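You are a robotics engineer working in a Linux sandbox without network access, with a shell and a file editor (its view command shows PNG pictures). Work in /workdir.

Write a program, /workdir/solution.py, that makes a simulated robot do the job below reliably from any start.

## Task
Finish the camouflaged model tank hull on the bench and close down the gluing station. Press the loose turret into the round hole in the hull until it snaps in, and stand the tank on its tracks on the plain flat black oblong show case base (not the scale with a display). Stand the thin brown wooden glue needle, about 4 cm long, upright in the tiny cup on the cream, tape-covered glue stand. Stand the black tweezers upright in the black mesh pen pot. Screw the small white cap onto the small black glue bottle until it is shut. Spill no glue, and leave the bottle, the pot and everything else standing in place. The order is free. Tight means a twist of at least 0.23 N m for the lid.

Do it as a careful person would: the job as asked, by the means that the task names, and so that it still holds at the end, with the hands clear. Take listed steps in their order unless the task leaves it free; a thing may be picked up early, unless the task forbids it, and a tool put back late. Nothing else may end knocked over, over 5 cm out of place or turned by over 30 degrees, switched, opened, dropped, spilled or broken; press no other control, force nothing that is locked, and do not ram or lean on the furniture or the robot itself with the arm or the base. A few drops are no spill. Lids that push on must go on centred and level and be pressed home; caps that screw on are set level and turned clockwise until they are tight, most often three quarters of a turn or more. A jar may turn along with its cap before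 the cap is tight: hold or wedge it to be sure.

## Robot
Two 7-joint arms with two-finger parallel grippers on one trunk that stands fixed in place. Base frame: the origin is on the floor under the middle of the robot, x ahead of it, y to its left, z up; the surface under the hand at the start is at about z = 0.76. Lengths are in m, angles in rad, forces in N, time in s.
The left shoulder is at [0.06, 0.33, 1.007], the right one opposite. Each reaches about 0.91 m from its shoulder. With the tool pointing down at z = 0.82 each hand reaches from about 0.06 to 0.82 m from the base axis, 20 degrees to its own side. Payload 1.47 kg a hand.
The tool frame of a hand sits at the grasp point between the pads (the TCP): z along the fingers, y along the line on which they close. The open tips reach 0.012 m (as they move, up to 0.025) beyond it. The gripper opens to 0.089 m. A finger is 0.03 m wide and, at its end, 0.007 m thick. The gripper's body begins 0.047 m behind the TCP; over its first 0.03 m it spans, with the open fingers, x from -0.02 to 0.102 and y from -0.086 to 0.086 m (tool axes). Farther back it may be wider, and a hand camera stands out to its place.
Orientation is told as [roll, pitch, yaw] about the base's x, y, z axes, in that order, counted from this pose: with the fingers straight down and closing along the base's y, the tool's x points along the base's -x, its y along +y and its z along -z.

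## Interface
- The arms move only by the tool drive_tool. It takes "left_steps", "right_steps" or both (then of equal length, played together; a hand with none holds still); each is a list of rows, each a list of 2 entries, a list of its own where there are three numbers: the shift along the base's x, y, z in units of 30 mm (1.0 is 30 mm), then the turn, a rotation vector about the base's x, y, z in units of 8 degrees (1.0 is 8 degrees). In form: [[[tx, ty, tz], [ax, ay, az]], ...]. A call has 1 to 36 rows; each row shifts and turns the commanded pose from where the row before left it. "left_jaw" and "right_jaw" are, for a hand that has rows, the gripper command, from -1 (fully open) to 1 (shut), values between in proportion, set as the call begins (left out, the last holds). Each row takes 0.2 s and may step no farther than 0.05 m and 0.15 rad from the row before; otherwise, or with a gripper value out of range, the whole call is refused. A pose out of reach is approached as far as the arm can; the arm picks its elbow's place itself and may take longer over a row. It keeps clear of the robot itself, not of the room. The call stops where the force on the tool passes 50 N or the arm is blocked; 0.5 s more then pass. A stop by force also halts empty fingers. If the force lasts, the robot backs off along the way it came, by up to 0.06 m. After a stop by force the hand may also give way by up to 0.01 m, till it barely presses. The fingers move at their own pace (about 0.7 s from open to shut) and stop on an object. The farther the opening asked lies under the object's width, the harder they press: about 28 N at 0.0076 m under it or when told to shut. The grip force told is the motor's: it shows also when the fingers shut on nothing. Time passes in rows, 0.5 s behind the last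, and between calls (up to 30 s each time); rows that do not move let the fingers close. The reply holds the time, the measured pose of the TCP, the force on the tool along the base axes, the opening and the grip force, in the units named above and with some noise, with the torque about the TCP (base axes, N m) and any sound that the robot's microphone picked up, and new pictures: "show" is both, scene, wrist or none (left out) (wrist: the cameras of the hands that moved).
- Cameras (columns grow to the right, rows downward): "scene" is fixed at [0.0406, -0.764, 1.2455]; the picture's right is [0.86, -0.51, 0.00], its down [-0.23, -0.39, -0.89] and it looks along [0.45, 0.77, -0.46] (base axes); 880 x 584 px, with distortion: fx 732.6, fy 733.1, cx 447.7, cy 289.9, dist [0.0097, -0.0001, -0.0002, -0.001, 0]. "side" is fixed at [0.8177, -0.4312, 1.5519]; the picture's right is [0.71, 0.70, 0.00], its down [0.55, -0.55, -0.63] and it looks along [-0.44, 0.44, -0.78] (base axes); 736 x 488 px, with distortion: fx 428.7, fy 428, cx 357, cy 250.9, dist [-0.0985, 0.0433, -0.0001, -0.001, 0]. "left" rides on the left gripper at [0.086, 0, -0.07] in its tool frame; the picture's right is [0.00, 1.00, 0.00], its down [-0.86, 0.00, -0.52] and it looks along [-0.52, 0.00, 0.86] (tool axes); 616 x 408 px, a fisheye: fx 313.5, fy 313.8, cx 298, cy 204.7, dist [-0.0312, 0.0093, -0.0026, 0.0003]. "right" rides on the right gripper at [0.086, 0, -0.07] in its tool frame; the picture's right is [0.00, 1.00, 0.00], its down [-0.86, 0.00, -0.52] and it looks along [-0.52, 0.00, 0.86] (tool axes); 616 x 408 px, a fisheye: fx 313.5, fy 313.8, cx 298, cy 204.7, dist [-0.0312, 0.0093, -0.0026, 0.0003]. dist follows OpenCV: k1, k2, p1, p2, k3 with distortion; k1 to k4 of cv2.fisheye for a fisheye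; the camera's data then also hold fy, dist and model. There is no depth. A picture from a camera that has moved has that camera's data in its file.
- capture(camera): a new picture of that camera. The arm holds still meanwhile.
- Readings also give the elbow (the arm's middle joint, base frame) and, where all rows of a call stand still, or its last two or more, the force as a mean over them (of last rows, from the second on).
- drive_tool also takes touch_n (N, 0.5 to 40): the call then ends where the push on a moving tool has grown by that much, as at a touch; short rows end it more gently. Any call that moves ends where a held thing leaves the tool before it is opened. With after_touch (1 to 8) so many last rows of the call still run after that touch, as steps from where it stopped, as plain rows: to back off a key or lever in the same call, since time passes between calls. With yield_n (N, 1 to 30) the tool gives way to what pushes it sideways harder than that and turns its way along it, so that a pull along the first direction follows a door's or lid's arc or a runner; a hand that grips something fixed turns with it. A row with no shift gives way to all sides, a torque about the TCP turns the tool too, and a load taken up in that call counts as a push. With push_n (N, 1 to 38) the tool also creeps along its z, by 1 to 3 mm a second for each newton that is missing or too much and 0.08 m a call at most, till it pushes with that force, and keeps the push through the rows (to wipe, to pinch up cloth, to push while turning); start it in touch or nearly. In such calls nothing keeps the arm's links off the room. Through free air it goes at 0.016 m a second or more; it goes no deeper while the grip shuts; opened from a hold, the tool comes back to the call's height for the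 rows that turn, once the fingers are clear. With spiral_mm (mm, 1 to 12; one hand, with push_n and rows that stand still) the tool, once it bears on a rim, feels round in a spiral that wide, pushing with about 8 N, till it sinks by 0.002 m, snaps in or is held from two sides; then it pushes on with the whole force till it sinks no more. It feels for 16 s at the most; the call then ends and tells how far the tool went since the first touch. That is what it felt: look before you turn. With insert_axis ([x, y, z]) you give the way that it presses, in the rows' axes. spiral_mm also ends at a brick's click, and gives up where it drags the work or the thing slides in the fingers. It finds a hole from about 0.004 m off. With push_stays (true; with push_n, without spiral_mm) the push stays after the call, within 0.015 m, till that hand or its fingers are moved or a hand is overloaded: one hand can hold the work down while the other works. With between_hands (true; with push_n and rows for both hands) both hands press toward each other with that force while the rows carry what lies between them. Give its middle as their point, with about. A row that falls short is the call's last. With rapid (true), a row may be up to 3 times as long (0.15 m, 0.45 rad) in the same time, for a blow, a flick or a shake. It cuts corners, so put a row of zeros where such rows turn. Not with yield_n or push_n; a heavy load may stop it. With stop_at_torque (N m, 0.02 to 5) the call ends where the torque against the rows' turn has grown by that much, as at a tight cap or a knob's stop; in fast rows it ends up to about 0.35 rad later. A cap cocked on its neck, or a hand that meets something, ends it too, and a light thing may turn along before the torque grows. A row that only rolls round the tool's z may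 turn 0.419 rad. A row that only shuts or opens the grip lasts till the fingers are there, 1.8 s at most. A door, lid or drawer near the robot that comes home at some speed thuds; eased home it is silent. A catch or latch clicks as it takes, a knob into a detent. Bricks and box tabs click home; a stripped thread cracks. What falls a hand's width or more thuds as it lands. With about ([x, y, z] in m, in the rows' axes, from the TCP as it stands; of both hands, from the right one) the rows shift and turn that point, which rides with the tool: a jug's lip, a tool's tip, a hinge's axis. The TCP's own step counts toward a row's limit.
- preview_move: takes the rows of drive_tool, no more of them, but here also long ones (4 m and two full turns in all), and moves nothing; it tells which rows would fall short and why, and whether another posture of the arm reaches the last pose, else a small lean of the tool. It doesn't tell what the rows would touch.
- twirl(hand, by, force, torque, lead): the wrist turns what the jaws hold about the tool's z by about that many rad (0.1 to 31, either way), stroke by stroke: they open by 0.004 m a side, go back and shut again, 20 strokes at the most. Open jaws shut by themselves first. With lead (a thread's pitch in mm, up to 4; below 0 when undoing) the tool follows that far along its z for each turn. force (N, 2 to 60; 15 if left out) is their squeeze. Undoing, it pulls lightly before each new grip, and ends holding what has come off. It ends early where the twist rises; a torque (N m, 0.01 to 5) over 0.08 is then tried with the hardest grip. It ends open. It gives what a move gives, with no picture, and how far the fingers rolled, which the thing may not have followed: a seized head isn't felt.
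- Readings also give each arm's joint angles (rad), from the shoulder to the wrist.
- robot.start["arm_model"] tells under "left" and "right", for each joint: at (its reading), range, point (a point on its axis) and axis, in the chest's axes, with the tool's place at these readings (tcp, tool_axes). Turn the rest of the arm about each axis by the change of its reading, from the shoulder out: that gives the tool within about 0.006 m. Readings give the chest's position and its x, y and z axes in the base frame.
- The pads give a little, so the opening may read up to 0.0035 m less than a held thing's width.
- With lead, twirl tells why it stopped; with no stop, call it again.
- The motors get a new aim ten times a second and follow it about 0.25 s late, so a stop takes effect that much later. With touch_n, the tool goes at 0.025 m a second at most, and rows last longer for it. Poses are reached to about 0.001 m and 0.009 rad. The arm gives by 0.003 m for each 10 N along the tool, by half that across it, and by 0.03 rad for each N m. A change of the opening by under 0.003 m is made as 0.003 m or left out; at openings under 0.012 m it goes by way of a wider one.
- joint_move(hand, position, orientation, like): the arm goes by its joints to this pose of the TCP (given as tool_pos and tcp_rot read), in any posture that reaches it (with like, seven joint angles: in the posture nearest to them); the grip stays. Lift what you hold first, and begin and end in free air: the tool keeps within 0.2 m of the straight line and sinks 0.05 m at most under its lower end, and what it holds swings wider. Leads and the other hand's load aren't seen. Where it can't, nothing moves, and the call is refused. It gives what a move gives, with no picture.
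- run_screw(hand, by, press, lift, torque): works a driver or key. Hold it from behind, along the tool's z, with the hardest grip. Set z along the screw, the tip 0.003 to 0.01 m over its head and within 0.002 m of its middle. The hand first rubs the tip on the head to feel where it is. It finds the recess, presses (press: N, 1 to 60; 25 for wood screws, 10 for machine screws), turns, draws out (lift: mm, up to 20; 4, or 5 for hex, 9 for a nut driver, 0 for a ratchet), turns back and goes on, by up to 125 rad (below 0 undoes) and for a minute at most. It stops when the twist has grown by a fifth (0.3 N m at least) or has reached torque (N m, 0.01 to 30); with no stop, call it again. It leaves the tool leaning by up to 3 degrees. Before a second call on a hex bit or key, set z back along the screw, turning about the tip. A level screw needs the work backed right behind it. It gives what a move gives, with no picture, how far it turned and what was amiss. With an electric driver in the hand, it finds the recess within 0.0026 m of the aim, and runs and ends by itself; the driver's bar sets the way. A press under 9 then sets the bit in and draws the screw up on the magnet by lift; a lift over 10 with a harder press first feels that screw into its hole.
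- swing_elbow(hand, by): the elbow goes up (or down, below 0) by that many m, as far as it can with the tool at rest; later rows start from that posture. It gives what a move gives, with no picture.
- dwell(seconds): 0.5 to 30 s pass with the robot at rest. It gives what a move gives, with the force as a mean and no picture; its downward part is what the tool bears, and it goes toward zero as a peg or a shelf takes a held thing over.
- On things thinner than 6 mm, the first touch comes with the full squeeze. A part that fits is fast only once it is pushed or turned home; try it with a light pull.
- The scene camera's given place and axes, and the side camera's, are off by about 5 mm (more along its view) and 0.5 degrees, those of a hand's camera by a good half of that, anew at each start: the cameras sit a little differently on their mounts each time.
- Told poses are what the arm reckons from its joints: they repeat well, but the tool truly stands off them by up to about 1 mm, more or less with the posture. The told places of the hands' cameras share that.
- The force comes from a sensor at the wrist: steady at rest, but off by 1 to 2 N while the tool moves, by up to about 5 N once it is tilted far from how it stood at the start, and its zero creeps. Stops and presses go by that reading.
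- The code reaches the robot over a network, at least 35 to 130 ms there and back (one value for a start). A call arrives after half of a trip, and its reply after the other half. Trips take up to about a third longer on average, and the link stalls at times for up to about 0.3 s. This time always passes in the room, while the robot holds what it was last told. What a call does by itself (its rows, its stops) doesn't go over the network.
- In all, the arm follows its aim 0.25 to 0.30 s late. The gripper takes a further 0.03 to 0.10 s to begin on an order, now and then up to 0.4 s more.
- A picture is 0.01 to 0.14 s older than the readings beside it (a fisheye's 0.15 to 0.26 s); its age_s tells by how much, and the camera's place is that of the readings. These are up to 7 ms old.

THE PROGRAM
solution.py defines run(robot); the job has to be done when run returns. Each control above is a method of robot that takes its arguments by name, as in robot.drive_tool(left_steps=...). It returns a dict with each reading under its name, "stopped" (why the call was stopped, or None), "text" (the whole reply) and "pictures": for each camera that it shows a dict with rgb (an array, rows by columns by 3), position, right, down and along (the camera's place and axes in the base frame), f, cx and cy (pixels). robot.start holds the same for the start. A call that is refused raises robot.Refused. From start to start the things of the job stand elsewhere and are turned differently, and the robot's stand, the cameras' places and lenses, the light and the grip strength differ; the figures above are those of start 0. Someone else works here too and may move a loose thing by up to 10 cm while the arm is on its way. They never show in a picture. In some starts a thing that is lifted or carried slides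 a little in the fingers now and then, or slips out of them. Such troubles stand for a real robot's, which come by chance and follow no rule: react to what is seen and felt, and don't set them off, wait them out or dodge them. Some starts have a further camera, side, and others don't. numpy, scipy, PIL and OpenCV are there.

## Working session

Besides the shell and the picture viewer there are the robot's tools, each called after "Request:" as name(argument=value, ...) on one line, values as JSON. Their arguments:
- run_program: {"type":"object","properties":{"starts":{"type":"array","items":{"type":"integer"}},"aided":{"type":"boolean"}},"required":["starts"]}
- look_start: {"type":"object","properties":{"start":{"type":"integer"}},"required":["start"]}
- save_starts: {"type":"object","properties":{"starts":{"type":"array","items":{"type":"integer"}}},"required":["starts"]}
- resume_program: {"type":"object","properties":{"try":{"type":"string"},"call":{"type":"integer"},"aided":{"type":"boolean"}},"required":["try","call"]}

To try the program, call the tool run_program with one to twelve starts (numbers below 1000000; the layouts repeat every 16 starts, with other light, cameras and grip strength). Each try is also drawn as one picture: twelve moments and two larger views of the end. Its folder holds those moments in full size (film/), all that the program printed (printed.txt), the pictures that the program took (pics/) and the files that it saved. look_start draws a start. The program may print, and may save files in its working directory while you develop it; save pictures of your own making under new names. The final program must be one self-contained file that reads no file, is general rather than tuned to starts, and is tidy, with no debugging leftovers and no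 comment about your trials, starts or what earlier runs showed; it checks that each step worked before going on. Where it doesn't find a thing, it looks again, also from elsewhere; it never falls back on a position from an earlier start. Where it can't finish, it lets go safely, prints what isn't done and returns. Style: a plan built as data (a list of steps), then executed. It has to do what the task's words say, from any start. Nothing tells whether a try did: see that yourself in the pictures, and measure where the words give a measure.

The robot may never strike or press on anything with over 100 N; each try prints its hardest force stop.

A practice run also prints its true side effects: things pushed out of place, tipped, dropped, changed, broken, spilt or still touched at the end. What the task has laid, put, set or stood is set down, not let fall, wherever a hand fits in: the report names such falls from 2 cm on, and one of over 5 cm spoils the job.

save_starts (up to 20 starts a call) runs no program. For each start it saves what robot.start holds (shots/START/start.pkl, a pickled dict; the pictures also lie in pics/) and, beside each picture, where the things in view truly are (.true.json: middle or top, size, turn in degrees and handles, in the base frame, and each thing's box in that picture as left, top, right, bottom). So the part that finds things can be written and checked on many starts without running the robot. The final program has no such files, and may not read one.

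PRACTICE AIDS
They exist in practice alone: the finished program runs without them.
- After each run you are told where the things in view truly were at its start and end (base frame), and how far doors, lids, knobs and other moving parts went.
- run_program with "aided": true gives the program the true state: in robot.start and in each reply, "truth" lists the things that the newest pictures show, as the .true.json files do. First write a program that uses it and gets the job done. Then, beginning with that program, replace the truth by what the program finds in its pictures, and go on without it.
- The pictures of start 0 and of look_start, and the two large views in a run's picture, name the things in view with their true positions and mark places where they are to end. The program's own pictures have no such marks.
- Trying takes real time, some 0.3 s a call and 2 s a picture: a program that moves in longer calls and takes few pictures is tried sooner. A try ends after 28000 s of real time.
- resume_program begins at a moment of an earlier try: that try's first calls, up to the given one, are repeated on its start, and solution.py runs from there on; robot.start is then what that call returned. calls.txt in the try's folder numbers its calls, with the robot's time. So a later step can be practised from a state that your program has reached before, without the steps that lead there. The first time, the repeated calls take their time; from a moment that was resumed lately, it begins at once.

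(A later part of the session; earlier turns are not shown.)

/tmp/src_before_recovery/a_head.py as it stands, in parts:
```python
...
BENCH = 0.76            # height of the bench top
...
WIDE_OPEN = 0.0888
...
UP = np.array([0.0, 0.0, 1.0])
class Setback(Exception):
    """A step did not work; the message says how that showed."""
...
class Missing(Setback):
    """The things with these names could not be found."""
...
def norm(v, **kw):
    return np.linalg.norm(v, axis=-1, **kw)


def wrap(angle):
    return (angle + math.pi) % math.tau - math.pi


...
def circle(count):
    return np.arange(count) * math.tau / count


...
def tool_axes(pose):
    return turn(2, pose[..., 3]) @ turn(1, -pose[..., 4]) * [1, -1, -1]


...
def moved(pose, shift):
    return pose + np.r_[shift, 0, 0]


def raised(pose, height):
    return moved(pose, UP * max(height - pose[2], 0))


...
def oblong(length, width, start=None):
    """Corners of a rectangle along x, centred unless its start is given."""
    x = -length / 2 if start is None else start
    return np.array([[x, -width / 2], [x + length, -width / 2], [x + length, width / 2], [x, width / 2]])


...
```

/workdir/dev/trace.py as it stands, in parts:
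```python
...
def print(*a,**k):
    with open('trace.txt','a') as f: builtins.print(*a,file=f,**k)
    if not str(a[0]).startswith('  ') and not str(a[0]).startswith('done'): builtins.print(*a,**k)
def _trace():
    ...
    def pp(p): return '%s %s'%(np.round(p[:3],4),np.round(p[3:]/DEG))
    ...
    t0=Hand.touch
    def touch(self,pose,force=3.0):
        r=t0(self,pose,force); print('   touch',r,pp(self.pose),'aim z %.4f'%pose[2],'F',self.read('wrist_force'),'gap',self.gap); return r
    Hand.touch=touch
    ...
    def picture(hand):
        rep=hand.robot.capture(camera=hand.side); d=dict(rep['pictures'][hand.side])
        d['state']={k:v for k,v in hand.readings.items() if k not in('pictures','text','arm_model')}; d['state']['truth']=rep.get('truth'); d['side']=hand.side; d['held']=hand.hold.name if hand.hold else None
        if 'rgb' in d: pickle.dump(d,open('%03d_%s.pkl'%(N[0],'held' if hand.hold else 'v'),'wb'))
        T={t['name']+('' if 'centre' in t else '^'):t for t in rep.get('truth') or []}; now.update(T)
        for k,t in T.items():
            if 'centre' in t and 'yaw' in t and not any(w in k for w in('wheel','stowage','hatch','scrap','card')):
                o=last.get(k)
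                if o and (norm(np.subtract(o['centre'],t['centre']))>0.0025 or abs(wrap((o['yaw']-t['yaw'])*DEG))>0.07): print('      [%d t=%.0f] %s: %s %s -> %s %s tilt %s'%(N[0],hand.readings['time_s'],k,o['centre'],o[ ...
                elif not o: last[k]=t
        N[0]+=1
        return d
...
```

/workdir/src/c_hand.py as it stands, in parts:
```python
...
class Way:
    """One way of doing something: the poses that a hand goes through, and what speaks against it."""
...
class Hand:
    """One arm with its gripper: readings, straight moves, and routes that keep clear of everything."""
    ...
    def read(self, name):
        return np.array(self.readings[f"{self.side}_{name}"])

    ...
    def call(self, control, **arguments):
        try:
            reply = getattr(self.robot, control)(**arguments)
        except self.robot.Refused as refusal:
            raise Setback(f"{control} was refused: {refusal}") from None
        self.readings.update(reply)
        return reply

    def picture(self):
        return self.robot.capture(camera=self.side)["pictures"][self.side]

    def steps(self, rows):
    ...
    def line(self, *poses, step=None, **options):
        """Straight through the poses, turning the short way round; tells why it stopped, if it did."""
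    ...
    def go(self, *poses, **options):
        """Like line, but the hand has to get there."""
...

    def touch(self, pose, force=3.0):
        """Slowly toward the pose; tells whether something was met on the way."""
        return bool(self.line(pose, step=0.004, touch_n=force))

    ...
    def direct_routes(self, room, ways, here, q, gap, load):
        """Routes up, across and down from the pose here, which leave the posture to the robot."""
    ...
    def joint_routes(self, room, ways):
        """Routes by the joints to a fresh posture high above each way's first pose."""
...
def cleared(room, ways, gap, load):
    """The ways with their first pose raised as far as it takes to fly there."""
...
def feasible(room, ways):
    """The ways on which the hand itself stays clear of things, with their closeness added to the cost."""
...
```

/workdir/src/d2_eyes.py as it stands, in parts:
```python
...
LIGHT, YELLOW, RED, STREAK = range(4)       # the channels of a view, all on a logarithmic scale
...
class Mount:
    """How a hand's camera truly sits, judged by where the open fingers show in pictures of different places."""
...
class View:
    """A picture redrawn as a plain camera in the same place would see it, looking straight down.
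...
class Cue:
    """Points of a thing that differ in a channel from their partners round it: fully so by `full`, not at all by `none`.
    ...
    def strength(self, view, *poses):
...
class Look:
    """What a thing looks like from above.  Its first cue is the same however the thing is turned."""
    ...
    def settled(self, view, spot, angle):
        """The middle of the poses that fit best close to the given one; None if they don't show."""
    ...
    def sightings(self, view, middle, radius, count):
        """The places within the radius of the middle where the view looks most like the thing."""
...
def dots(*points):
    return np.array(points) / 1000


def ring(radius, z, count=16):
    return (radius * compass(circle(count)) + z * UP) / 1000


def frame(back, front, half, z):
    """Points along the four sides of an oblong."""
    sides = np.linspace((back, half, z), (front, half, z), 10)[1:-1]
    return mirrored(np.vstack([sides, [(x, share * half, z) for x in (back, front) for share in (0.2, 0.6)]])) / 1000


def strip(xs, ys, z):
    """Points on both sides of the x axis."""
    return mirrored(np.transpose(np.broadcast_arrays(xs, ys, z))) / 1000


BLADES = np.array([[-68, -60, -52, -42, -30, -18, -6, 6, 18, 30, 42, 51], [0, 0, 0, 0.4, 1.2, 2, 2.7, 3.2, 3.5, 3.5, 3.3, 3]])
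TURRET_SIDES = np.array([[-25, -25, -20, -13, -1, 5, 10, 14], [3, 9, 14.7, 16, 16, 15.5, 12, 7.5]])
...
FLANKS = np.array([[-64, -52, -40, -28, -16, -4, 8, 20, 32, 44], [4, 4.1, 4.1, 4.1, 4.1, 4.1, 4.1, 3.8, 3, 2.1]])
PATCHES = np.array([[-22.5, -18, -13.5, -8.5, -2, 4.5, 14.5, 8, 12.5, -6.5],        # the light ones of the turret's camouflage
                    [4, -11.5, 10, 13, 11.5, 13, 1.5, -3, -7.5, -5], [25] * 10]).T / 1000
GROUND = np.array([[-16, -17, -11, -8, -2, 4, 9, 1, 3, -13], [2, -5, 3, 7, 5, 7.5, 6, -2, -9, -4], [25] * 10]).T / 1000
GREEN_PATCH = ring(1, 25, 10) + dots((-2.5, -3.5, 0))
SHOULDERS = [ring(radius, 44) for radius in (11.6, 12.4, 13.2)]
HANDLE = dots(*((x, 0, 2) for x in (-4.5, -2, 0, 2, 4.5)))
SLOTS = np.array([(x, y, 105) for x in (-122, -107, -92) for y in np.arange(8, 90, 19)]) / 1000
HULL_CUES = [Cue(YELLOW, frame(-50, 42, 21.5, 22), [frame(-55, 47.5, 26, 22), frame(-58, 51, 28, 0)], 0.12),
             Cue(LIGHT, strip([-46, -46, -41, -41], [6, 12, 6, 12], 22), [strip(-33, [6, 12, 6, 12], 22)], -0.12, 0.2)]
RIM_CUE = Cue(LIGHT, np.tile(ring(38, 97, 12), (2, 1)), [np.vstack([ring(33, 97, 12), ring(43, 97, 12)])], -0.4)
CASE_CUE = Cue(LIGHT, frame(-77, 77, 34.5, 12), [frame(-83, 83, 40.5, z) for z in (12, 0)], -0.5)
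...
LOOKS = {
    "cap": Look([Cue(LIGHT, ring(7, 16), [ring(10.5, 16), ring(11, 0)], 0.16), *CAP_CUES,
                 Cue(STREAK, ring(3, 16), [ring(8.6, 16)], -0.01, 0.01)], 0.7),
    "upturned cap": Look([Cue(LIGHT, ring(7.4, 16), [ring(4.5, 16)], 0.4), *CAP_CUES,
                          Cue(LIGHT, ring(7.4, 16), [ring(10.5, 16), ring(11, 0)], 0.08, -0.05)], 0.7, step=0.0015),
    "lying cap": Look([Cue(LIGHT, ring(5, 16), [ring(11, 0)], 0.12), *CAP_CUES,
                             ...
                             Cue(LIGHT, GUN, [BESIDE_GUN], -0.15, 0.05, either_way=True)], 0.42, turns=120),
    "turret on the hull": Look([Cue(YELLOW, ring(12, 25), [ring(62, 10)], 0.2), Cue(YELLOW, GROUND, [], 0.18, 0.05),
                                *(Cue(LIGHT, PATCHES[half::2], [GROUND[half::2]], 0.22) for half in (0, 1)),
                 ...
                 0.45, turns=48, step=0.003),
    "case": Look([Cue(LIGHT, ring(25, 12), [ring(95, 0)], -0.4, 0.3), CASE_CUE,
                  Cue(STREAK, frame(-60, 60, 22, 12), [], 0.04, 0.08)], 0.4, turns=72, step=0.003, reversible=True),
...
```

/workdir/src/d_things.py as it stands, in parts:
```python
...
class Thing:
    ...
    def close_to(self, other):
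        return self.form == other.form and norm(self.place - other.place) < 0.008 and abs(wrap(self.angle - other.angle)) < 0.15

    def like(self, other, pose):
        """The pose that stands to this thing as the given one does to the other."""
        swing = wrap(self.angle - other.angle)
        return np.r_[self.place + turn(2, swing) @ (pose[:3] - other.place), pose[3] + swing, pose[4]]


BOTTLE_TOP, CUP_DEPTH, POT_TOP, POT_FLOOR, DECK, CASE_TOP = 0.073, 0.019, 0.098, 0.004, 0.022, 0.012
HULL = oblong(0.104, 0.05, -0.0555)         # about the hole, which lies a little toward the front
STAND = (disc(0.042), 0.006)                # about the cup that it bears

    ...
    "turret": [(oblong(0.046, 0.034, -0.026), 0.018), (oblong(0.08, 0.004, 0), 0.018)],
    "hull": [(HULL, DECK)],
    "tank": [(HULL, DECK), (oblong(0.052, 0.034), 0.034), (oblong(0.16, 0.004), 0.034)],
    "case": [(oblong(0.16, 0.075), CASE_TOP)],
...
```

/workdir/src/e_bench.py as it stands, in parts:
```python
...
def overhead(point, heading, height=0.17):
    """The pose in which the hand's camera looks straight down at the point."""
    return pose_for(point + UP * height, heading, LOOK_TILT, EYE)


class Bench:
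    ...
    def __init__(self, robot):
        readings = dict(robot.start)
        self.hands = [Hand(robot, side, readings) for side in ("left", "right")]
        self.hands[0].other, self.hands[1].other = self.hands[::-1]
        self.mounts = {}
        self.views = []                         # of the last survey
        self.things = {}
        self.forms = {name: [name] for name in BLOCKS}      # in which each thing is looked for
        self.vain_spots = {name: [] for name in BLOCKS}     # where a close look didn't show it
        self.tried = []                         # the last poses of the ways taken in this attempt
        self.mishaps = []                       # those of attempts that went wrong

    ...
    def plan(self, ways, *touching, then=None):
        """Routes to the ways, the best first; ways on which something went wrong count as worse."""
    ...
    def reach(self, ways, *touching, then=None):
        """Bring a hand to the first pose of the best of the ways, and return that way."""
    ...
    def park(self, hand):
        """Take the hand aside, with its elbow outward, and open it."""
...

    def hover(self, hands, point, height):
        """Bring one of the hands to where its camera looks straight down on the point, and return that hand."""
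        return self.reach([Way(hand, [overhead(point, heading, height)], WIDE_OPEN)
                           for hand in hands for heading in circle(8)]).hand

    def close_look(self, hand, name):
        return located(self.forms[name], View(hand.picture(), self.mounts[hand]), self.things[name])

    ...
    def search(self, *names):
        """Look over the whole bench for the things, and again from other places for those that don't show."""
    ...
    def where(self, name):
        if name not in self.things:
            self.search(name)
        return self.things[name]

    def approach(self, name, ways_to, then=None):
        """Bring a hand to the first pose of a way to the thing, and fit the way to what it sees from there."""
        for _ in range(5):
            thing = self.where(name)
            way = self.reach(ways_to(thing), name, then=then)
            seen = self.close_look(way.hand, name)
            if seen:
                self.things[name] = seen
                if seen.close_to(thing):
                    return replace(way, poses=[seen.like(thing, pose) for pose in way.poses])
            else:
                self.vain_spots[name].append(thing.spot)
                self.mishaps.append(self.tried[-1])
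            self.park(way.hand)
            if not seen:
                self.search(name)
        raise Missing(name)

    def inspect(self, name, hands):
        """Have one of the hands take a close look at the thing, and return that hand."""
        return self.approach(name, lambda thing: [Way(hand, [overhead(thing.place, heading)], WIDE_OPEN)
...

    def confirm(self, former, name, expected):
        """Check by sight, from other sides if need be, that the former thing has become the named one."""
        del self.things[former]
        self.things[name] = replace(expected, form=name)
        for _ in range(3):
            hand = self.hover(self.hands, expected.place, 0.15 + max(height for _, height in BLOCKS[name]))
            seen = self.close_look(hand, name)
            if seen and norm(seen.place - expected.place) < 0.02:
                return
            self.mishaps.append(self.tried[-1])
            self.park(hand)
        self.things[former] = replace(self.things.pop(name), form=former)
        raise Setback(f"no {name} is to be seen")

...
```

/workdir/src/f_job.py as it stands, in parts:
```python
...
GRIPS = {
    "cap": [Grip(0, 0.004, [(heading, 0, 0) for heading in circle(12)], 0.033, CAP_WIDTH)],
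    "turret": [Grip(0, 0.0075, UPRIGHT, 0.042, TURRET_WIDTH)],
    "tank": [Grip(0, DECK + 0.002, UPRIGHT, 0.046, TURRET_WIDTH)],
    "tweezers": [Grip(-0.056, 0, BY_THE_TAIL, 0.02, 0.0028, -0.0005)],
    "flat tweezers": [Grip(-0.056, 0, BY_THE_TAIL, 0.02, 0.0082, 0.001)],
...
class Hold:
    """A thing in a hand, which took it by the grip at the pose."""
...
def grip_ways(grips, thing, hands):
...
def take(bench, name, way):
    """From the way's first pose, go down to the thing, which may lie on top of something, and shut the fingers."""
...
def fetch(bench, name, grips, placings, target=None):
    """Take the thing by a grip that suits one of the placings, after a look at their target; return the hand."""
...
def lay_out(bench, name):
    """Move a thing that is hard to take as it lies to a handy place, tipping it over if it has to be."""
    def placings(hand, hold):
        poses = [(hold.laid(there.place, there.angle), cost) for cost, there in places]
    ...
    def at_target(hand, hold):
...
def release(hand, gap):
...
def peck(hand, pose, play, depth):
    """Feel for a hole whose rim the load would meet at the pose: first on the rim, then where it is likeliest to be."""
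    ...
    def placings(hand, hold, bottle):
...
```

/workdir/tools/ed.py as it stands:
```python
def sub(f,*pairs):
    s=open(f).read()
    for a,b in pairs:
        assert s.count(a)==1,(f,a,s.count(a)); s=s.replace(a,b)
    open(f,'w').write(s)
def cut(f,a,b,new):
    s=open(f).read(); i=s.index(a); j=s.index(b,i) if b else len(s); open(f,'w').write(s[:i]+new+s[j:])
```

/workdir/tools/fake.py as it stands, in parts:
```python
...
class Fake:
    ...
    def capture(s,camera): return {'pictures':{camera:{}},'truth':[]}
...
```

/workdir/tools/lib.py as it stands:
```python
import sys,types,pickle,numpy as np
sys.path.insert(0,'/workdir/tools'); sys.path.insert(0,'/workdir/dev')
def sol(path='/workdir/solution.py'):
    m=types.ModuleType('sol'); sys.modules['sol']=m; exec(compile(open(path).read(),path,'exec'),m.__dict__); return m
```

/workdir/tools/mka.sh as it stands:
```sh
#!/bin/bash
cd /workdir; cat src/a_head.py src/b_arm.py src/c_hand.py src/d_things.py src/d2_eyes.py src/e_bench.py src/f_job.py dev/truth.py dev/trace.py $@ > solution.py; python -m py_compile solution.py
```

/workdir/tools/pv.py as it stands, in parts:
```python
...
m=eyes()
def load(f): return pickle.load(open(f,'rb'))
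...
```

```bash
cd /workdir; export OMP_NUM_THREADS=1
cat > tools/tankev.py <<'E'
from pv import *
R=pickle.load(open('/tmp/tankset.pkl','rb'))
def view(x):
    mt=m.Mount.__new__(m.Mount); mt.__dict__.update(x[6]); return m.View(x[7],mt)
def ev(L,which='tank',show=8):
    rows=[];neg=[]
    for x in R:
        v=view(x); c=complex(*x[4][:2]); S=L.sightings(v,c+0.002,0.025,3)
        if x[0]!=which: neg.append(S[0].score if S else 0); continue
        s=S[0] if S else L.settled(v,c,x[5])
        own=(s.spot-c)*np.exp(-1j*x[5])*1e3; da=np.degrees(m.wrap(s.angle-x[5]))
        rows.append((s.score,own.real,own.imag,da,x[1],np.round([q.strength(v,np.array([s.spot]),np.array([s.angle]),L.foot)[0] for q in L.cues],2)))
    rows.sort(key=lambda r:r[0]); a=np.array([r[:4] for r in rows])
    for r in rows[:show]: print('%.2f %5.1f %5.1f %6.1f'%r[:4],*r[4:])
    print('n',len(a),'median %.2f'%np.median(a[:,0]),'neg max',np.round(sorted(neg)[-3:],2),'mean',a[:,1:].mean(0).round(1),'sd',a[:,1:].std(0).round(1),'max',abs(a[:,1:]).max(0).round(1))
if __name__=='__main__':
    ev(m.LOOKS['tank'],show=14); ev(m.LOOKS['hull'],'hull')
E
time python tools/tankev.py
```

```text
0.43  14.7  -1.7   -0.5 048s34:58 [0.65 0.53 1.   1.  ]
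0.54  -1.9   0.2    1.4 048s34:57 [0.71 0.77 0.98 1.  ]
0.61   1.9  -0.7   -0.2 035s5:20 [0.76 0.77 1.   1.  ]
0.63   0.4   0.4   -0.8 037s21:29 [0.68 0.84 0.93 1.  ]
0.63   1.6   0.1   -0.4 035s12:17 [0.79 0.84 0.89 1.  ]
0.64   0.9  -0.5   -0.5 037s18:31 [0.68 0.82 0.94 1.  ]
0.64   1.3  -0.4   -0.6 037s18:27 [0.68 0.82 0.97 1.  ]
0.65  -1.2  -0.0   -0.3 037s21:31 [0.7  0.83 0.95 1.  ]
0.65   1.5  -0.9    0.0 037s18:28 [0.74 0.82 0.95 1.  ]
0.66   1.4  -0.7   -0.6 031s5:15 [0.76 0.83 0.89 1.  ]
0.67   0.5   0.5   -0.2 031s2:17 [0.72 0.84 0.97 1.  ]
0.68  -0.1  -0.2    1.0 042s25:74 [0.79 0.92 0.94 1.  ]
0.68   0.7   0.9   -0.6 037s21:28 [0.71 0.83 0.96 1.  ]
0.72  -0.1   1.3    1.1 042s25:75 [0.78 0.93 0.99 1.  ]
n 101 median 0.97 neg max [0.36 0.36 0.37] mean [ 0.1 -0.   1.9] sd [ 1.8  0.6 17.6] max [ 14.7   1.7 178. ]
0.76   0.8  -0.7    1.1 048s34:55 [1.   0.98 0.78 0.99]
0.77   0.7   0.3    0.8 048s34:52 [1.   0.98 0.79 0.99]
0.78   0.0   1.3    0.4 035s5:16 [1.   0.99 0.79 1.  ]
0.79   0.2   1.0    0.6 035s5:17 [1.   0.99 0.78 0.99]
0.83   1.5   1.2   -1.0 035s5:14 [1.   0.99 0.82 0.98]
0.84   0.3   0.1   -0.3 031s5:12 [1.   0.99 0.85 1.  ]
0.85   0.8   0.7   -0.4 037s21:26 [1.   0.99 0.86 0.99]
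0.85   0.1  -0.3    0.3 031s2:14 [1.   0.99 0.87 0.98]
n 56 median 0.97 neg max [0 0 0] mean [0.8 0.  0.3] sd [0.5 0.6 0.5] max [2.  1.4 1.4]
real	0m37.754s
user	0m37.788s
sys	0m2.868s
```

```bash
cd /workdir; export OMP_NUM_THREADS=1
cat > /tmp/t1.py <<'E'
import sys; sys.path.insert(0,'/workdir/tools')
from tankev import *
globals().update({k:getattr(m,k) for k in 'Look Cue LIGHT YELLOW RED STREAK ring strip frame dots PATCHES GROUND GREEN_PATCH BENCH HULL_CUES'.split()})
up=np.array([0,0,0.009])
xs=np.arange(-36,37,12)
L=Look([Cue(YELLOW, ring(12, 34), [], 0.15), 
        Cue(YELLOW, strip(xs,21.5,22), [strip(xs,26,22), strip(xs,28,0)], 0.1,-0.1),
        *(Cue(LIGHT, PATCHES[half::2]+up, [GROUND[half::2]+up], 0.22) for half in (0, 1)),
        Cue(YELLOW, PATCHES+up, [GROUND+up], -0.05, 0.03),
        Cue(RED, GREEN_PATCH+up, [GROUND+up], -0.08)], 0.5, turns=60)
ev(L,show=14)
E
time python /tmp/t1.py
```

```text
0.64  -0.3  -1.2 -177.3 035s5:20 [1.   0.91 0.98 1.   0.87 0.8 ]
0.66   1.3   1.5    5.3 048s32:58 [1.   0.89 1.   1.   0.93 0.8 ]
0.67   2.3  -0.3    2.4 031s5:15 [1.   0.88 1.   1.   0.94 0.8 ]
0.68   2.2   0.0    1.7 037s18:27 [1.   0.9  0.99 1.   0.91 0.82]
0.68   1.8   1.1    0.4 037s21:28 [1.   0.91 1.   1.   0.94 0.79]
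0.68   2.0   0.8    0.6 037s21:29 [1.   0.9  1.   1.   0.93 0.81]
0.68   1.1   1.3   -2.8 042s29:33 [1.   1.   0.9  1.   0.89 0.83]
0.69   1.6   0.8   -2.1 042s29:51 [1.   0.98 0.98 1.   0.89 0.8 ]
0.69   3.1   0.8    5.5 048s32:62 [1.   0.9  1.   1.   0.95 0.81]
0.70   2.0  -0.3    0.8 037s18:31 [1.   0.92 1.   1.   0.94 0.8 ]
0.70   3.0  -0.5    1.3 037s18:28 [1.   0.9  1.   1.   0.93 0.82]
0.70   0.3   0.5    2.3 037s21:31 [1.   0.88 1.   1.   0.94 0.84]
0.70   2.5   0.8    1.9 037s25:27 [1.   0.94 1.   1.   0.93 0.79]
0.71   1.7   0.9    2.1 037s25:30 [1.   0.95 1.   1.   0.93 0.78]
n 101 median 0.76 neg max [0 0 0] mean [ 1.5  0.3 -3.8] sd [ 0.8  0.6 39.5] max [  3.3   2.1 180. ]
real	0m20.011s
user	0m20.265s
sys	0m1.605s
```

```bash
cd /workdir; cp -r src /tmp/src_before; cat > /tmp/ch.py <<'E'
import sys; sys.path.insert(0,'tools')
from ed import *
f='src/d2_eyes.py'
cut(f,'PATCHES = np.array','SHOULDERS =','')
sub(f,('''BLADES = np.array(''','''def camouflage(z):
    """The cues of the turret's top at this height: its light patches and its green one on the brown ground."""
    patches = np.c_[[-22.5, -18, -13.5, -8.5, -2, 4.5, 14.5, 8, 12.5, -6.5],
                    [4, -11.5, 10, 13, 11.5, 13, 1.5, -3, -7.5, -5], [z] * 10] / 1000
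    ground = np.c_[[-16, -17, -11, -8, -2, 4, 9, 1, 3, -13], [2, -5, 3, 7, 5, 7.5, 6, -2, -9, -4], [z] * 10] / 1000
    return [Cue(YELLOW, ground, [], 0.18, 0.05),
            *(Cue(LIGHT, patches[half::2], [ground[half::2]], 0.22) for half in (0, 1)),
            Cue(YELLOW, patches, [ground], -0.05, 0.03),
            Cue(RED, ring(1, z, 10) + dots((-2.5, -3.5, 0)), [ground], -0.08)]


BLADES = np.array('''))
cut(f,'HULL_CUES = [','RIM_CUE =','TRACKS = np.arange(-36, 37, 12)\n')
cut(f,'    "turret on the hull": Look(','    "case": Look(','''    "turret on the hull": Look([Cue(YELLOW, ring(12, 25), [ring(62, 10)], 0.2), *camouflage(25)],
                               0.42, turns=60, foot=BENCH + 0.004),
    "hull": Look([Cue(LIGHT, ring(8.8, 22), [ring(12, 22)], -0.7), Cue(LIGHT, ring(9.7, 22), [ring(11, 22)], -1.0, 1.5),
                  Cue(YELLOW, frame(-50, 42, 21.5, 22), [frame(-55, 47.5, 26, 22), frame(-58, 51, 28, 0)], 0.12),
                  Cue(LIGHT, strip([-46, -46, -41, -41], [6, 12, 6, 12], 22), [strip(-33, [6, 12, 6, 12], 22)], -0.12, 0.2)],
                 0.5, turns=48),
    "tank": Look([Cue(YELLOW, ring(12, 34), [], 0.15), *camouflage(34),
                  Cue(YELLOW, strip(TRACKS, 21.5, 22), [strip(TRACKS, 26, 22), strip(TRACKS, 28, 0)], 0.1, -0.1)], 0.45, turns=60),
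''')
f='src/d_things.py'
sub(f,('''HULL = oblong(0.104, 0.05, -0.0555)         # about the hole, which lies a little toward the front
''',''),('''    "hull": [(HULL, DECK)],
    "tank": [(HULL, DECK), (oblong(0.052, 0.034), 0.034), (oblong(0.16, 0.004), 0.034)],''','''    "hull": [(oblong(0.104, 0.05, -0.0555), DECK)],
    "tank": [(oblong(0.111, 0.05), DECK), (oblong(0.052, 0.034), 0.034), (oblong(0.08, 0.004, 0), 0.034)],'''))
f='src/c_hand.py'
sub(f,('''    def picture(self):
        return''','''    def picture(self):
        self.call("dwell", seconds=0.5)         # a picture is older than the readings beside it
        return'''),
('''    def touch(self, pose, force=3.0):
        """Slowly toward the pose; tells whether something was met on the way."""
        return bool(self.line(pose, step=0.004, touch_n=force))''','''    def touch(self, pose, force=3.0, step=0.002):
        """Slowly toward the pose; tells whether something was met on the way."""
        return bool(self.line(pose, step=step, touch_n=force))'''))
f='src/e_bench.py'
sub(f,('''        self.tried = []  ''','''        self.untaken = {}                       # things as they lay when a hand failed to take them
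        self.tried = []  '''))
cut(f,'    def hover(','    def close_look','''    def hover(self, hands, point, height, heading=None):
        """Bring one of the hands to where its camera looks straight down on the point, and return that hand.

        If a heading is given, the hand keeps to it as well as it can.
        """
        heading, keenness = (0, 0) if heading is None else (heading, 4)
        return self.reach([Way(hand, [overhead(point, heading + turned, height)], WIDE_OPEN, keenness * abs(wrap(turned)))
                           for hand in hands for turned in circle(8)]).hand

''')
cut(f,'    def approach(','    def confirm(','''    def inspect(self, name, hands, heading=None):
        """Have one of the hands take a close look at the thing, wherever that has got to; the hand stays there."""
        for _ in range(6):
            thing, seen = self.where(name), None
            with suppress(OutOfReach):
                hand = self.hover(hands, thing.place, 0.17, heading)
                seen = self.close_look(hand, name)
                if seen and seen.close_to(thing):
                    self.things[name] = seen
                    return hand
                self.mishaps.append(self.tried[-1])
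                self.park(hand)
            if seen:
                self.things[name] = seen
            else:
                self.vain_spots[name].append(thing.spot)
                self.search(name)
        raise Missing(name)

''')
E
echo
```

```text
(no output)
```

```bash
cd /workdir; python - <<'E'
s=open('/tmp/ch.py').read()
s=s[:s.index("cut(f,'    def hover(")]
s+=r"""
cut(f,'    def hover(','    def close_look','''    def hover(self, hands, point, height, like=None):
        \"\"\"Bring one of the hands to where its camera looks straight down on the point, and return that hand.

        If a way is given as like, its hand and its heading are preferred.
        \"\"\"
        def unlike(hand, heading):
            return 20 * (hand is not like.hand) + 4 * abs(wrap(heading - like.poses[0][3])) if like else 0

        return self.reach([Way(hand, [overhead(point, heading, height)], WIDE_OPEN, unlike(hand, heading))
                           for hand in hands for heading in circle(8)]).hand

''')
cut(f,'    def approach(','    def confirm(','''    def inspect(self, name, like=None):
        \"\"\"Take a close look at the thing, wherever it has got to, and return the hand that did.\"\"\"
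        for _ in range(5):
            thing = self.where(name)
            with suppress(OutOfReach):
                hand = self.hover(self.hands, thing.place, 0.17, like)
                seen = self.close_look(hand, name)
                if seen:
                    self.things[name] = seen
                    return hand
                self.mishaps.append(self.tried[-1])
            self.vain_spots[name].append(thing.spot)
            self.search(name)
        raise Missing(name)

    def approach(self, name, ways_to, then=None):
        \"\"\"Bring a hand to the first pose of a way to the thing, and fit the way to what it sees from there.\"\"\"
        for _ in range(4):
            thing = self.where(name)
            way = self.reach(ways_to(thing), name, then=then)
            seen = self.close_look(way.hand, name)
            if seen and seen.close_to(thing):
                self.things[name] = seen
                return replace(way, poses=[seen.like(thing, pose) for pose in way.poses])
            self.mishaps.append(self.tried[-1])
            self.park(way.hand)
            self.park(self.inspect(name))
        raise Setback(f"the {name} does not show where the hand would take it")

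''')
sub(f,('raise Setback("the arm has no free way")','raise OutOfReach("the arm has no free way")'))
sub('src/c_hand.py',('raise Setback("no arm can get there")','raise OutOfReach("no arm can get there")'))
sub('src/a_head.py',('import warnings\n','import warnings\nfrom contextlib import suppress\n'),('''class Missing(Setback):''','''class OutOfReach(Setback):
    \"\"\"There is no way to a place.\"\"\"


class Missing(Setback):'''))
f='src/f_job.py'
cut(f,'def fetch(','def handy_places','''def fetch(bench, name, grips, placings, target=None):
    \"\"\"Take the thing by a grip that suits one of the placings, and return the hand.

    That hand first looks at their target with the heading of the placing, so that its camera's errors cancel.
    \"\"\"
    def sequel(route):
        hand, pose, grip = route.way.hand, route.way.poses[-1], route.way.grip
        hold, room = Hold(name, bench.things[name], grip, pose), bench.room(name)
        ways = feasible(bench.room(name, target), cleared(room, placings(hand, hold), grip.width, hold.balls))
        routes = hand.direct_routes(room, ways, pose, route.trail[-1], grip.width, hold.balls)
        return min(routes or hand.joint_routes(room, ways), key=lambda other: other.cost, default=None)

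    def sequel_cost(route):
        best = sequel(route)
        return best.cost + 15 * best.by_joints if best else math.inf

    hands = bench.hands
    if target:
        routes = bench.plan(grip_ways(grips, bench.things[name], hands), name, then=sequel_cost)
        hands = [bench.inspect(target, sequel(routes[0]).way)]
    way = bench.approach(name, lambda thing: grip_ways(grips, thing, hands), then=sequel_cost)
    take(bench, name, way)
    return way.hand


''')
cut(f,'''    bench.where(target)
    bench.park(bench.inspect''','def release(','''    bench.where(target)
    for _ in range(3):
        bench.park(bench.inspect(name))
        thing, untaken = bench.things[name], bench.untaken.pop(name, None)
        if thing.form in GRIPS and not (untaken and thing.close_to(untaken)):
            break
        lay_out(bench, name)
    try:
        hand = fetch(bench, name, GRIPS, at_target, target)
    except Setback:
        bench.untaken[name] = bench.things[name]
        raise
    return bench.reach(at_target(hand, hand.hold), target)


''')
cut(f,'def peck(','# ------------------------------------------------------------------------------------- the steps','''def peck(hand, pose, play, depth):
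    \"\"\"Feel for a hole whose rim the load would meet at the pose: first on the rim, then where it is likeliest to be.

    The pecks are light and the load is lifted between them, so that what has the hole isn't dragged.
    \"\"\"
    def sinks(spot, rim):
        if not hand.touch(moved(pose, spot - UP * (depth + 0.008)), step=0.001):
            raise Setback(f"there was nothing under the {hand.hold.name}")
        return hand.place[2] < rim - 0.7 * depth

    spots = np.mgrid[-4:4.1:0.25, -4:4.1:0.25, :1].reshape(3, -1).T * play
    chance, near = np.exp(-norm(spots) / play), norm(spots[:, None] - spots) < play
    aside, heights = tool_axes(pose)[:, 1] * 5 * play, []
    hand.go(raised(moved(pose, aside), hand.place[2]))
    if sinks(aside, pose[2]):
        return
    for _ in range(40):
        heights.append(hand.place[2])
        chance[norm((pose[:3] + spots - hand.place)[:, :2]) < play] *= 0.2
        rim, spot = np.median(heights), spots[(near @ chance).argmax()]
        above = moved(pose, spot + UP * (rim + 0.003 - pose[2]))
        hand.line(raised(hand.pose, above[2]), above)
        unloaded = hand.read("wrist_force")[2]
        hand.line(moved(above, -UP * 0.005), step=0.0025)
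        if hand.read("wrist_force")[2] < unloaded + 1 and sinks(spot, rim):
            return
    raise Setback(f"the {hand.hold.name} would not go in")


''')
"""
open('/tmp/ch.py','w').write(s)
E
python /tmp/ch.py && diff -r /tmp/src_before src | grep -c '^[<>]'; grep -n "HULL\b\|inspect(" src/*.py dev/truth.py dev/trace.py tools/fake*.py; cat tools/fakeall.sh; cat dev/truth.py
```

```text
173
src/e_bench.py:114:    def inspect(self, name, like=None):
src/e_bench.py:140:            self.park(self.inspect(name))
src/f_job.py:150:        hands = [bench.inspect(target, sequel(routes[0]).way)]
src/f_job.py:198:        bench.park(bench.inspect(name))
#!/bin/bash
cd /workdir; export OMP_NUM_THREADS=1; python tools/fake2.py 0 1 2 3 4 5 6 7 > /tmp/fa.txt 2>&1 &
python tools/fake2.py 8 9 10 11 12 13 14 15 > /tmp/fb.txt 2>&1; wait; grep -h "START\|setback\|not done\|Error" /tmp/fa.txt /tmp/fb.txt

# ---- development: eyes that use the truth
import pickle, time
def true_thing(T,name):
    def g(n): return T.get(n)
    def xy(t,z): return level(t.get('centre',t.get('top')),z)
    if name=='cap' and g('lid'):
        t=g('lid'); return Thing(xy(t,t['foot_top_z'][0])) if t['tilt']<10 else None
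    if name in('bottle','capped bottle') and g('lens glue bottle'): return Thing(xy(g('lens glue bottle'),BENCH))
    if name=='turret' and g('model turret'):
        t=g('model turret'); a=(t['yaw']-90)*DEG; return Thing(xy(t,t['foot_top_z'][0])-0.026*compass(a),a) if t['tilt']<12 else None
    if name in('hull','tank') and g('model tank hull'):
        t=g('model tank hull'); a=(t['yaw']-90)*DEG; return Thing(xy(t,t['foot_top_z'][0])+0.0035*compass(a),a) if t['tilt']<12 else None
    if name in('case','tank on its base'):
        t=g('show case') or g('case^')
        if t: return Thing(xy(t,BENCH),(t['yaw']+90)*DEG)
    if name=='tweezers' and g('black tweezers'):
        t=g('black tweezers'); return Thing(xy(t,t['foot_top_z'][0]),t['yaw']*DEG) if BENCH-0.005<t['centre'][2]<0.79 else None
    if name=='needle' and g('glue needle'):
        t=g('glue needle'); return Thing(xy(t,t['foot_top_z'][0]),(t['yaw']+90)*DEG) if BENCH-0.005<t['centre'][2]<0.79 else None
    if name in('pot','filled pot'):
        t=g('pen pot') or g('pen pot^')
        if t and (name=='pot' or g('black tweezers') and norm(xy(g('black tweezers'),0)-xy(t,0))<0.04): return Thing(xy(t,BENCH))
    if name in('cup','filled cup') and g('glue cup^'):
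        t=g('glue cup^')
        if name=='cup' or g('glue needle') and norm(xy(g('glue needle'),0)-xy(t,0))<0.008 and g('glue needle')['centre'][2]>0.79: return Thing(xy(t,t['top'][2]))
    if name=='stand':
        t=g('taped glue stand')
        if t: return Thing(xy(t,BENCH),t['yaw']*DEG)
        if g('glue cup^'): return Thing(xy(g('glue cup^'),BENCH)+[-0.004,0.002,0],-97*DEG)
    if name=='curing box':
        if g('curing box'): return Thing(xy(g('curing box'),BENCH),math.pi)
        if g('curing box power switch'): return Thing(xy(g('curing box power switch'),BENCH)+[0.055,-0.065,0],math.pi)
def true_ref(T,n):
    t=true_thing(T,n)
    if t is None: return t
    if n=='needle': return Thing(t.point(-0.01125),t.angle)
    if n=='curing box': return Thing(t.spread(np.array([0.055,-0.065,0])),t.angle)
    if n in('cup','filled cup'): return Thing(t.place+[0.0021,-0.0003,0],0)
    return t
```

```bash
cd /workdir; python - <<'E'
import sys; sys.path.insert(0,'tools')
from ed import *
sub('dev/trace.py',('''    def touch(self,pose,force=3.0):
        r=t0(self,pose,force);''','''    ln0=Hand.line
    def line(self,*poses,step=None,**k):
        F=self.read('wrist_force'); r=ln0(self,*poses,step=step,**k)
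        if step==0.0025: print('   peck',pp(self.pose),'dF %.1f'%(self.read('wrist_force')-F)[2])
        return r
    Hand.line=line
    def touch(self,pose,force=3.0,step=0.002):
        r=t0(self,pose,force,step);'''),("        rep=hand.robot.capture(camera=hand.side);","        hand.call('dwell',seconds=0.5); rep=hand.robot.capture(camera=hand.side);"))
E
cat tools/fake2.py | head -80; sed -n 1,200p tools/fake.py | head -90
```

```text
"""kinematic dry run of the aided program"""
import sys,os,time,pickle,glob,json,numpy as np
sys.path.insert(0,'/workdir/tools')
from lib import sol
from fake import Fake
def run(start):
    m=sol(); f=Fake(m.__dict__,start,verbose=False); T={t['name']+('' if 'centre' in t else '^'):t for t in f.start['truth']}
    cup=np.array(T['glue cup^']['top'])
    T.setdefault('lid',dict(name='lid',centre=list(cup+[0.149,-0.179,-0.011]),yaw=0,tilt=0,foot_top_z=[0.76,0.776]))
    T.setdefault('model turret',dict(name='model turret',centre=list(cup+[0.254,0.308,-0.006]),yaw=-89,tilt=0,foot_top_z=[0.764,0.782]))
    T.setdefault('curing box',dict(name='curing box',centre=list(cup+[0.219,-0.389,0.033]),yaw=-89,tilt=0))
    f.capture=lambda camera:{'pictures':{camera:{}},'truth':list(T.values())}
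    d0=f.drive_tool; W={0.033:0.0172,0.042:0.0335,0.046:0.0335,0.02:0.002,0.0135:0.0035,0.04:0.0265,0.028:0.0172,0.0252:0.0172}
    def drive(**k):
        old=dict(f.gap); r=d0(**k)
        for h in('left','right'):
            if k.get(h+'_jaw')==1: f.gap[h]=r[h+'_finger_gap']=W.get(round(old[h],4),0)
        if "touch_n" in k: r["stopped"]="touch"
        if 'push_n' in k: r['heard']='snap'
        return r
    f.drive_tool=drive
    c=[0]
    def twist(h,a): c[0]+=1; return 0.3*(c[0]%3!=1)
    m.twist=twist; m.SHOOT=False
    m.Mount=lambda p:None; m.View=lambda p,q:None
    m.found=lambda n,v,r,x:m.replace(m.true_ref(T,n[0]),form=n[0])
    m.located=lambda n,v,e:e
    m.bareness=lambda v:(lambda p:0*p[...,0]+0.06)
    def peck(hand,pose,play,depth,home=None): hand.go(pose); hand.touch(m.moved(pose,-m.UP*(depth+0.005)))
    m.peck=peck
    def lift(h): return -1.2 if h.hold else 0
    m.Hand.lift=lift
    os.makedirs('/tmp/fk',exist_ok=True); cwd=os.getcwd(); os.chdir('/tmp/fk'); t=time.process_time()
    try: m.run(f)
    finally: os.chdir(cwd)
    print('START',start,'cpu %.0f'%(time.process_time()-t),'calls',f.calls,'jmoves',len(f.log),'time %.0f'%f.t)
for s in sys.argv[1:]: run(int(s))
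import pickle,sys,json,glob,copy,numpy as np
from scipy.spatial.transform import Rotation as Rot
class Fake:
    class Refused(Exception): pass
    def __init__(s,G,start,verbose=True):
        s.G=G; s.start=pickle.load(open(f'shots/{start}/start.pkl','rb')); s.v=verbose
        T={}
        for f in glob.glob(f'shots/{start}/pics/*.true.json'):
            for t in json.load(open(f))['things']: T[t['name'],'top' in t]=t
        s.start['truth']=list(T.values())
        s.ch={h:G['Chain'](s.start['arm_model'][h],s.start['chest position']) for h in('left','right')}
        s.q={h:np.array(s.start[h+'_joint angles']) for h in s.ch}; s.gap={h:0.0888 for h in s.ch}; s.t=0; s.calls=0; s.log=[]
    def rep(s,stopped=None):
        r={'stopped':stopped,'time_s':s.t,'text':''}; s.calls+=1
        for h in s.ch:
            p,R=s.ch[h].forward(s.q[h])[:2]
            r.update({h+'_tool_pos':p.tolist(),h+'_tcp_rot':Rot.from_matrix(R@np.diag([-1.,1,-1])).as_euler('xyz').tolist(),h+'_joint angles':s.q[h].tolist(),h+'_finger_gap':s.gap[h],h+'_wrist_force':[0,0,0],h+'_moment':[0,0,0]})
        return r
    def drive_tool(s,**k):
        for h in s.ch:
            if h+'_jaw' in k: s.gap[h]=0.0444*(1-k[h+'_jaw'])
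            if h+'_steps' in k:
                p,R=s.ch[h].forward(s.q[h])[:2]; path=[]; ab=np.array(k.get('about',[0.,0,0]))
                for a,b in k[h+'_steps']:
                    assert np.linalg.norm(a)*0.03<=0.05 and np.linalg.norm(b)*np.radians(8)<=0.15,(a,b)
                    D=Rot.from_rotvec(np.array(b)*np.radians(8)).as_matrix(); p=p+np.array(a)*0.03+ab-D@ab; ab=D@ab; R=D@R
                    path.append([*p,np.arctan2(R[0,1],-R[1,1]),np.arctan2(R[2,0],-R[2,2])])
                tr,miss=s.ch[h].follow(s.q[h],np.array(path+path[-1:]*2)); s.q[h]=tr[-1]; s.t+=0.2*len(path)+0.6
                if s.v and len(path)>3: print('   drive',h,len(path),np.round(path[-1],3),np.round(tr[-1],2),'leeway',s.ch[h].leeway(tr).min().round(2))
        return s.rep('touch' if 'touch_n' in k and False else None)
    def joint_move(s,hand,position,orientation,like):
        s.q[hand]=np.array(like); s.t+=2; s.log.append((hand,like))
        if s.v: print('   jmove',hand,np.round(position,3),np.round(like,2))
        return s.rep()
    def preview_move(s,**k):
        assert len(list(k.values())[0])<=36; return {}
    def capture(s,camera): return {'pictures':{camera:{}},'truth':[]}
if __name__=='__main__':
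    import os; G={'__name__':'sol'}; import types; m=types.ModuleType('sol'); sys.modules['sol']=m; G=m.__dict__; exec(compile(open('solution.py').read(),'solution.py','exec'),G)
    f=Fake(G,int(sys.argv[1])); os.makedirs('/tmp/fk',exist_ok=True); os.chdir('/tmp/fk'); G['run'](f)
```

```bash
cd /workdir; sed -i 's/    def capture(s,camera): return/    def dwell(s,seconds): return s.rep()\n    def capture(s,camera): return/' tools/fake.py; sed -i "s/    m.Hand.lift=lift/    m.Hand.lift=lift/" tools/fake2.py; tools/mka.sh; rm -f /tmp/fk/*; time tools/fakeall.sh; grep -h "reach ('hull',)" /tmp/fk/trace.txt | head -3; grep -B8 "reach ('hull',)" /tmp/fk/trace.txt | grep -v "\[ 0.3  *-*0.44" | cut -c1-130 | head -30
```

```text
setback, stand the tweezers in the pen pot: the tweezers did not come to the floor of the pot
setback, stand the tweezers in the pen pot: the tweezers did not come to the floor of the pot
setback, stand the tweezers in the pen pot: the tweezers did not come to the floor of the pot
setback, stand the tweezers in the pen pot: the tweezers did not come to the floor of the pot
    raise TypeError("replace() should be called on dataclass instances")
TypeError: replace() should be called on dataclass instances
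setback, stand the tweezers in the pen pot: the tweezers did not come to the floor of the pot
    raise TypeError("replace() should be called on dataclass instances")
TypeError: replace() should be called on dataclass instances
   reach ('hull',) left [0.3646 0.075  0.8307] [-16.   0.] -> [0.3646 0.075  0.8197] [-16.   0.] cost 0.0 cpu 0.1 t 466
   reach () left [0.611  0.3055 0.8301] [270.  31.] ->  cost 0.0 cpu 0.3 t 436
   reach () left [0.3  0.44 1.12] [270.  31.] ->  cost 0.0 cpu 0.2 t 440
   reach () left [0.3266 0.075  0.8261] [ 0. 31.] ->  cost 1.1 cpu 0.4 t 447
   reach ('turret',) left [0.573  0.2668 0.8301] [ 1. 31.] -> [0.611  0.2675 0.7967] [1. 0.] cost 0.0 cpu 0.3 t 454
   STOPPED drive_tool touch [0.611  0.2675 0.7967] [1. 0.] t 461
   touch True [0.611  0.2675 0.7967] [1. 0.] aim z 0.7967 F [0 0 0] gap 0.042
   shut left 0.0335 [0.611  0.2675 0.7967] [1. 0.] F [0 0 0]
   reach ('hull',) left [0.3646 0.075  0.8307] [-16.   0.] -> [0.3646 0.075  0.8197] [-16.   0.] cost 0.0 cpu 0.1 t 466
real	1m6.784s
user	1m24.244s
sys	0m0.883s
```

```bash
cd /workdir; sed -i 's/        if "touch_n" in k: r\["stopped"\]="touch"/        if "touch_n" in k and len(k.get("left_steps") or k["right_steps"])<36: r["stopped"]="touch"/' tools/fake2.py; rm -f /tmp/fk/*; time tools/fakeall.sh
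```

```text
START 0 cpu 28 calls 237 jmoves 49 time 391
START 1 cpu 33 calls 231 jmoves 49 time 389
START 2 cpu 45 calls 232 jmoves 48 time 393
START 3 cpu 43 calls 228 jmoves 44 time 381
START 4 cpu 38 calls 240 jmoves 55 time 405
START 5 cpu 40 calls 212 jmoves 31 time 357
START 6 cpu 38 calls 213 jmoves 34 time 369
START 7 cpu 38 calls 219 jmoves 37 time 372
START 8 cpu 26 calls 241 jmoves 55 time 405
START 9 cpu 35 calls 230 jmoves 47 time 389
START 10 cpu 42 calls 232 jmoves 49 time 395
START 11 cpu 48 calls 221 jmoves 41 time 385
START 12 cpu 36 calls 226 jmoves 41 time 375
START 13 cpu 23 calls 226 jmoves 43 time 381
START 14 cpu 38 calls 219 jmoves 38 time 372
START 15 cpu 31 calls 227 jmoves 43 time 381
real	5m5.808s
user	9m35.732s
sys	0m7.906s
```

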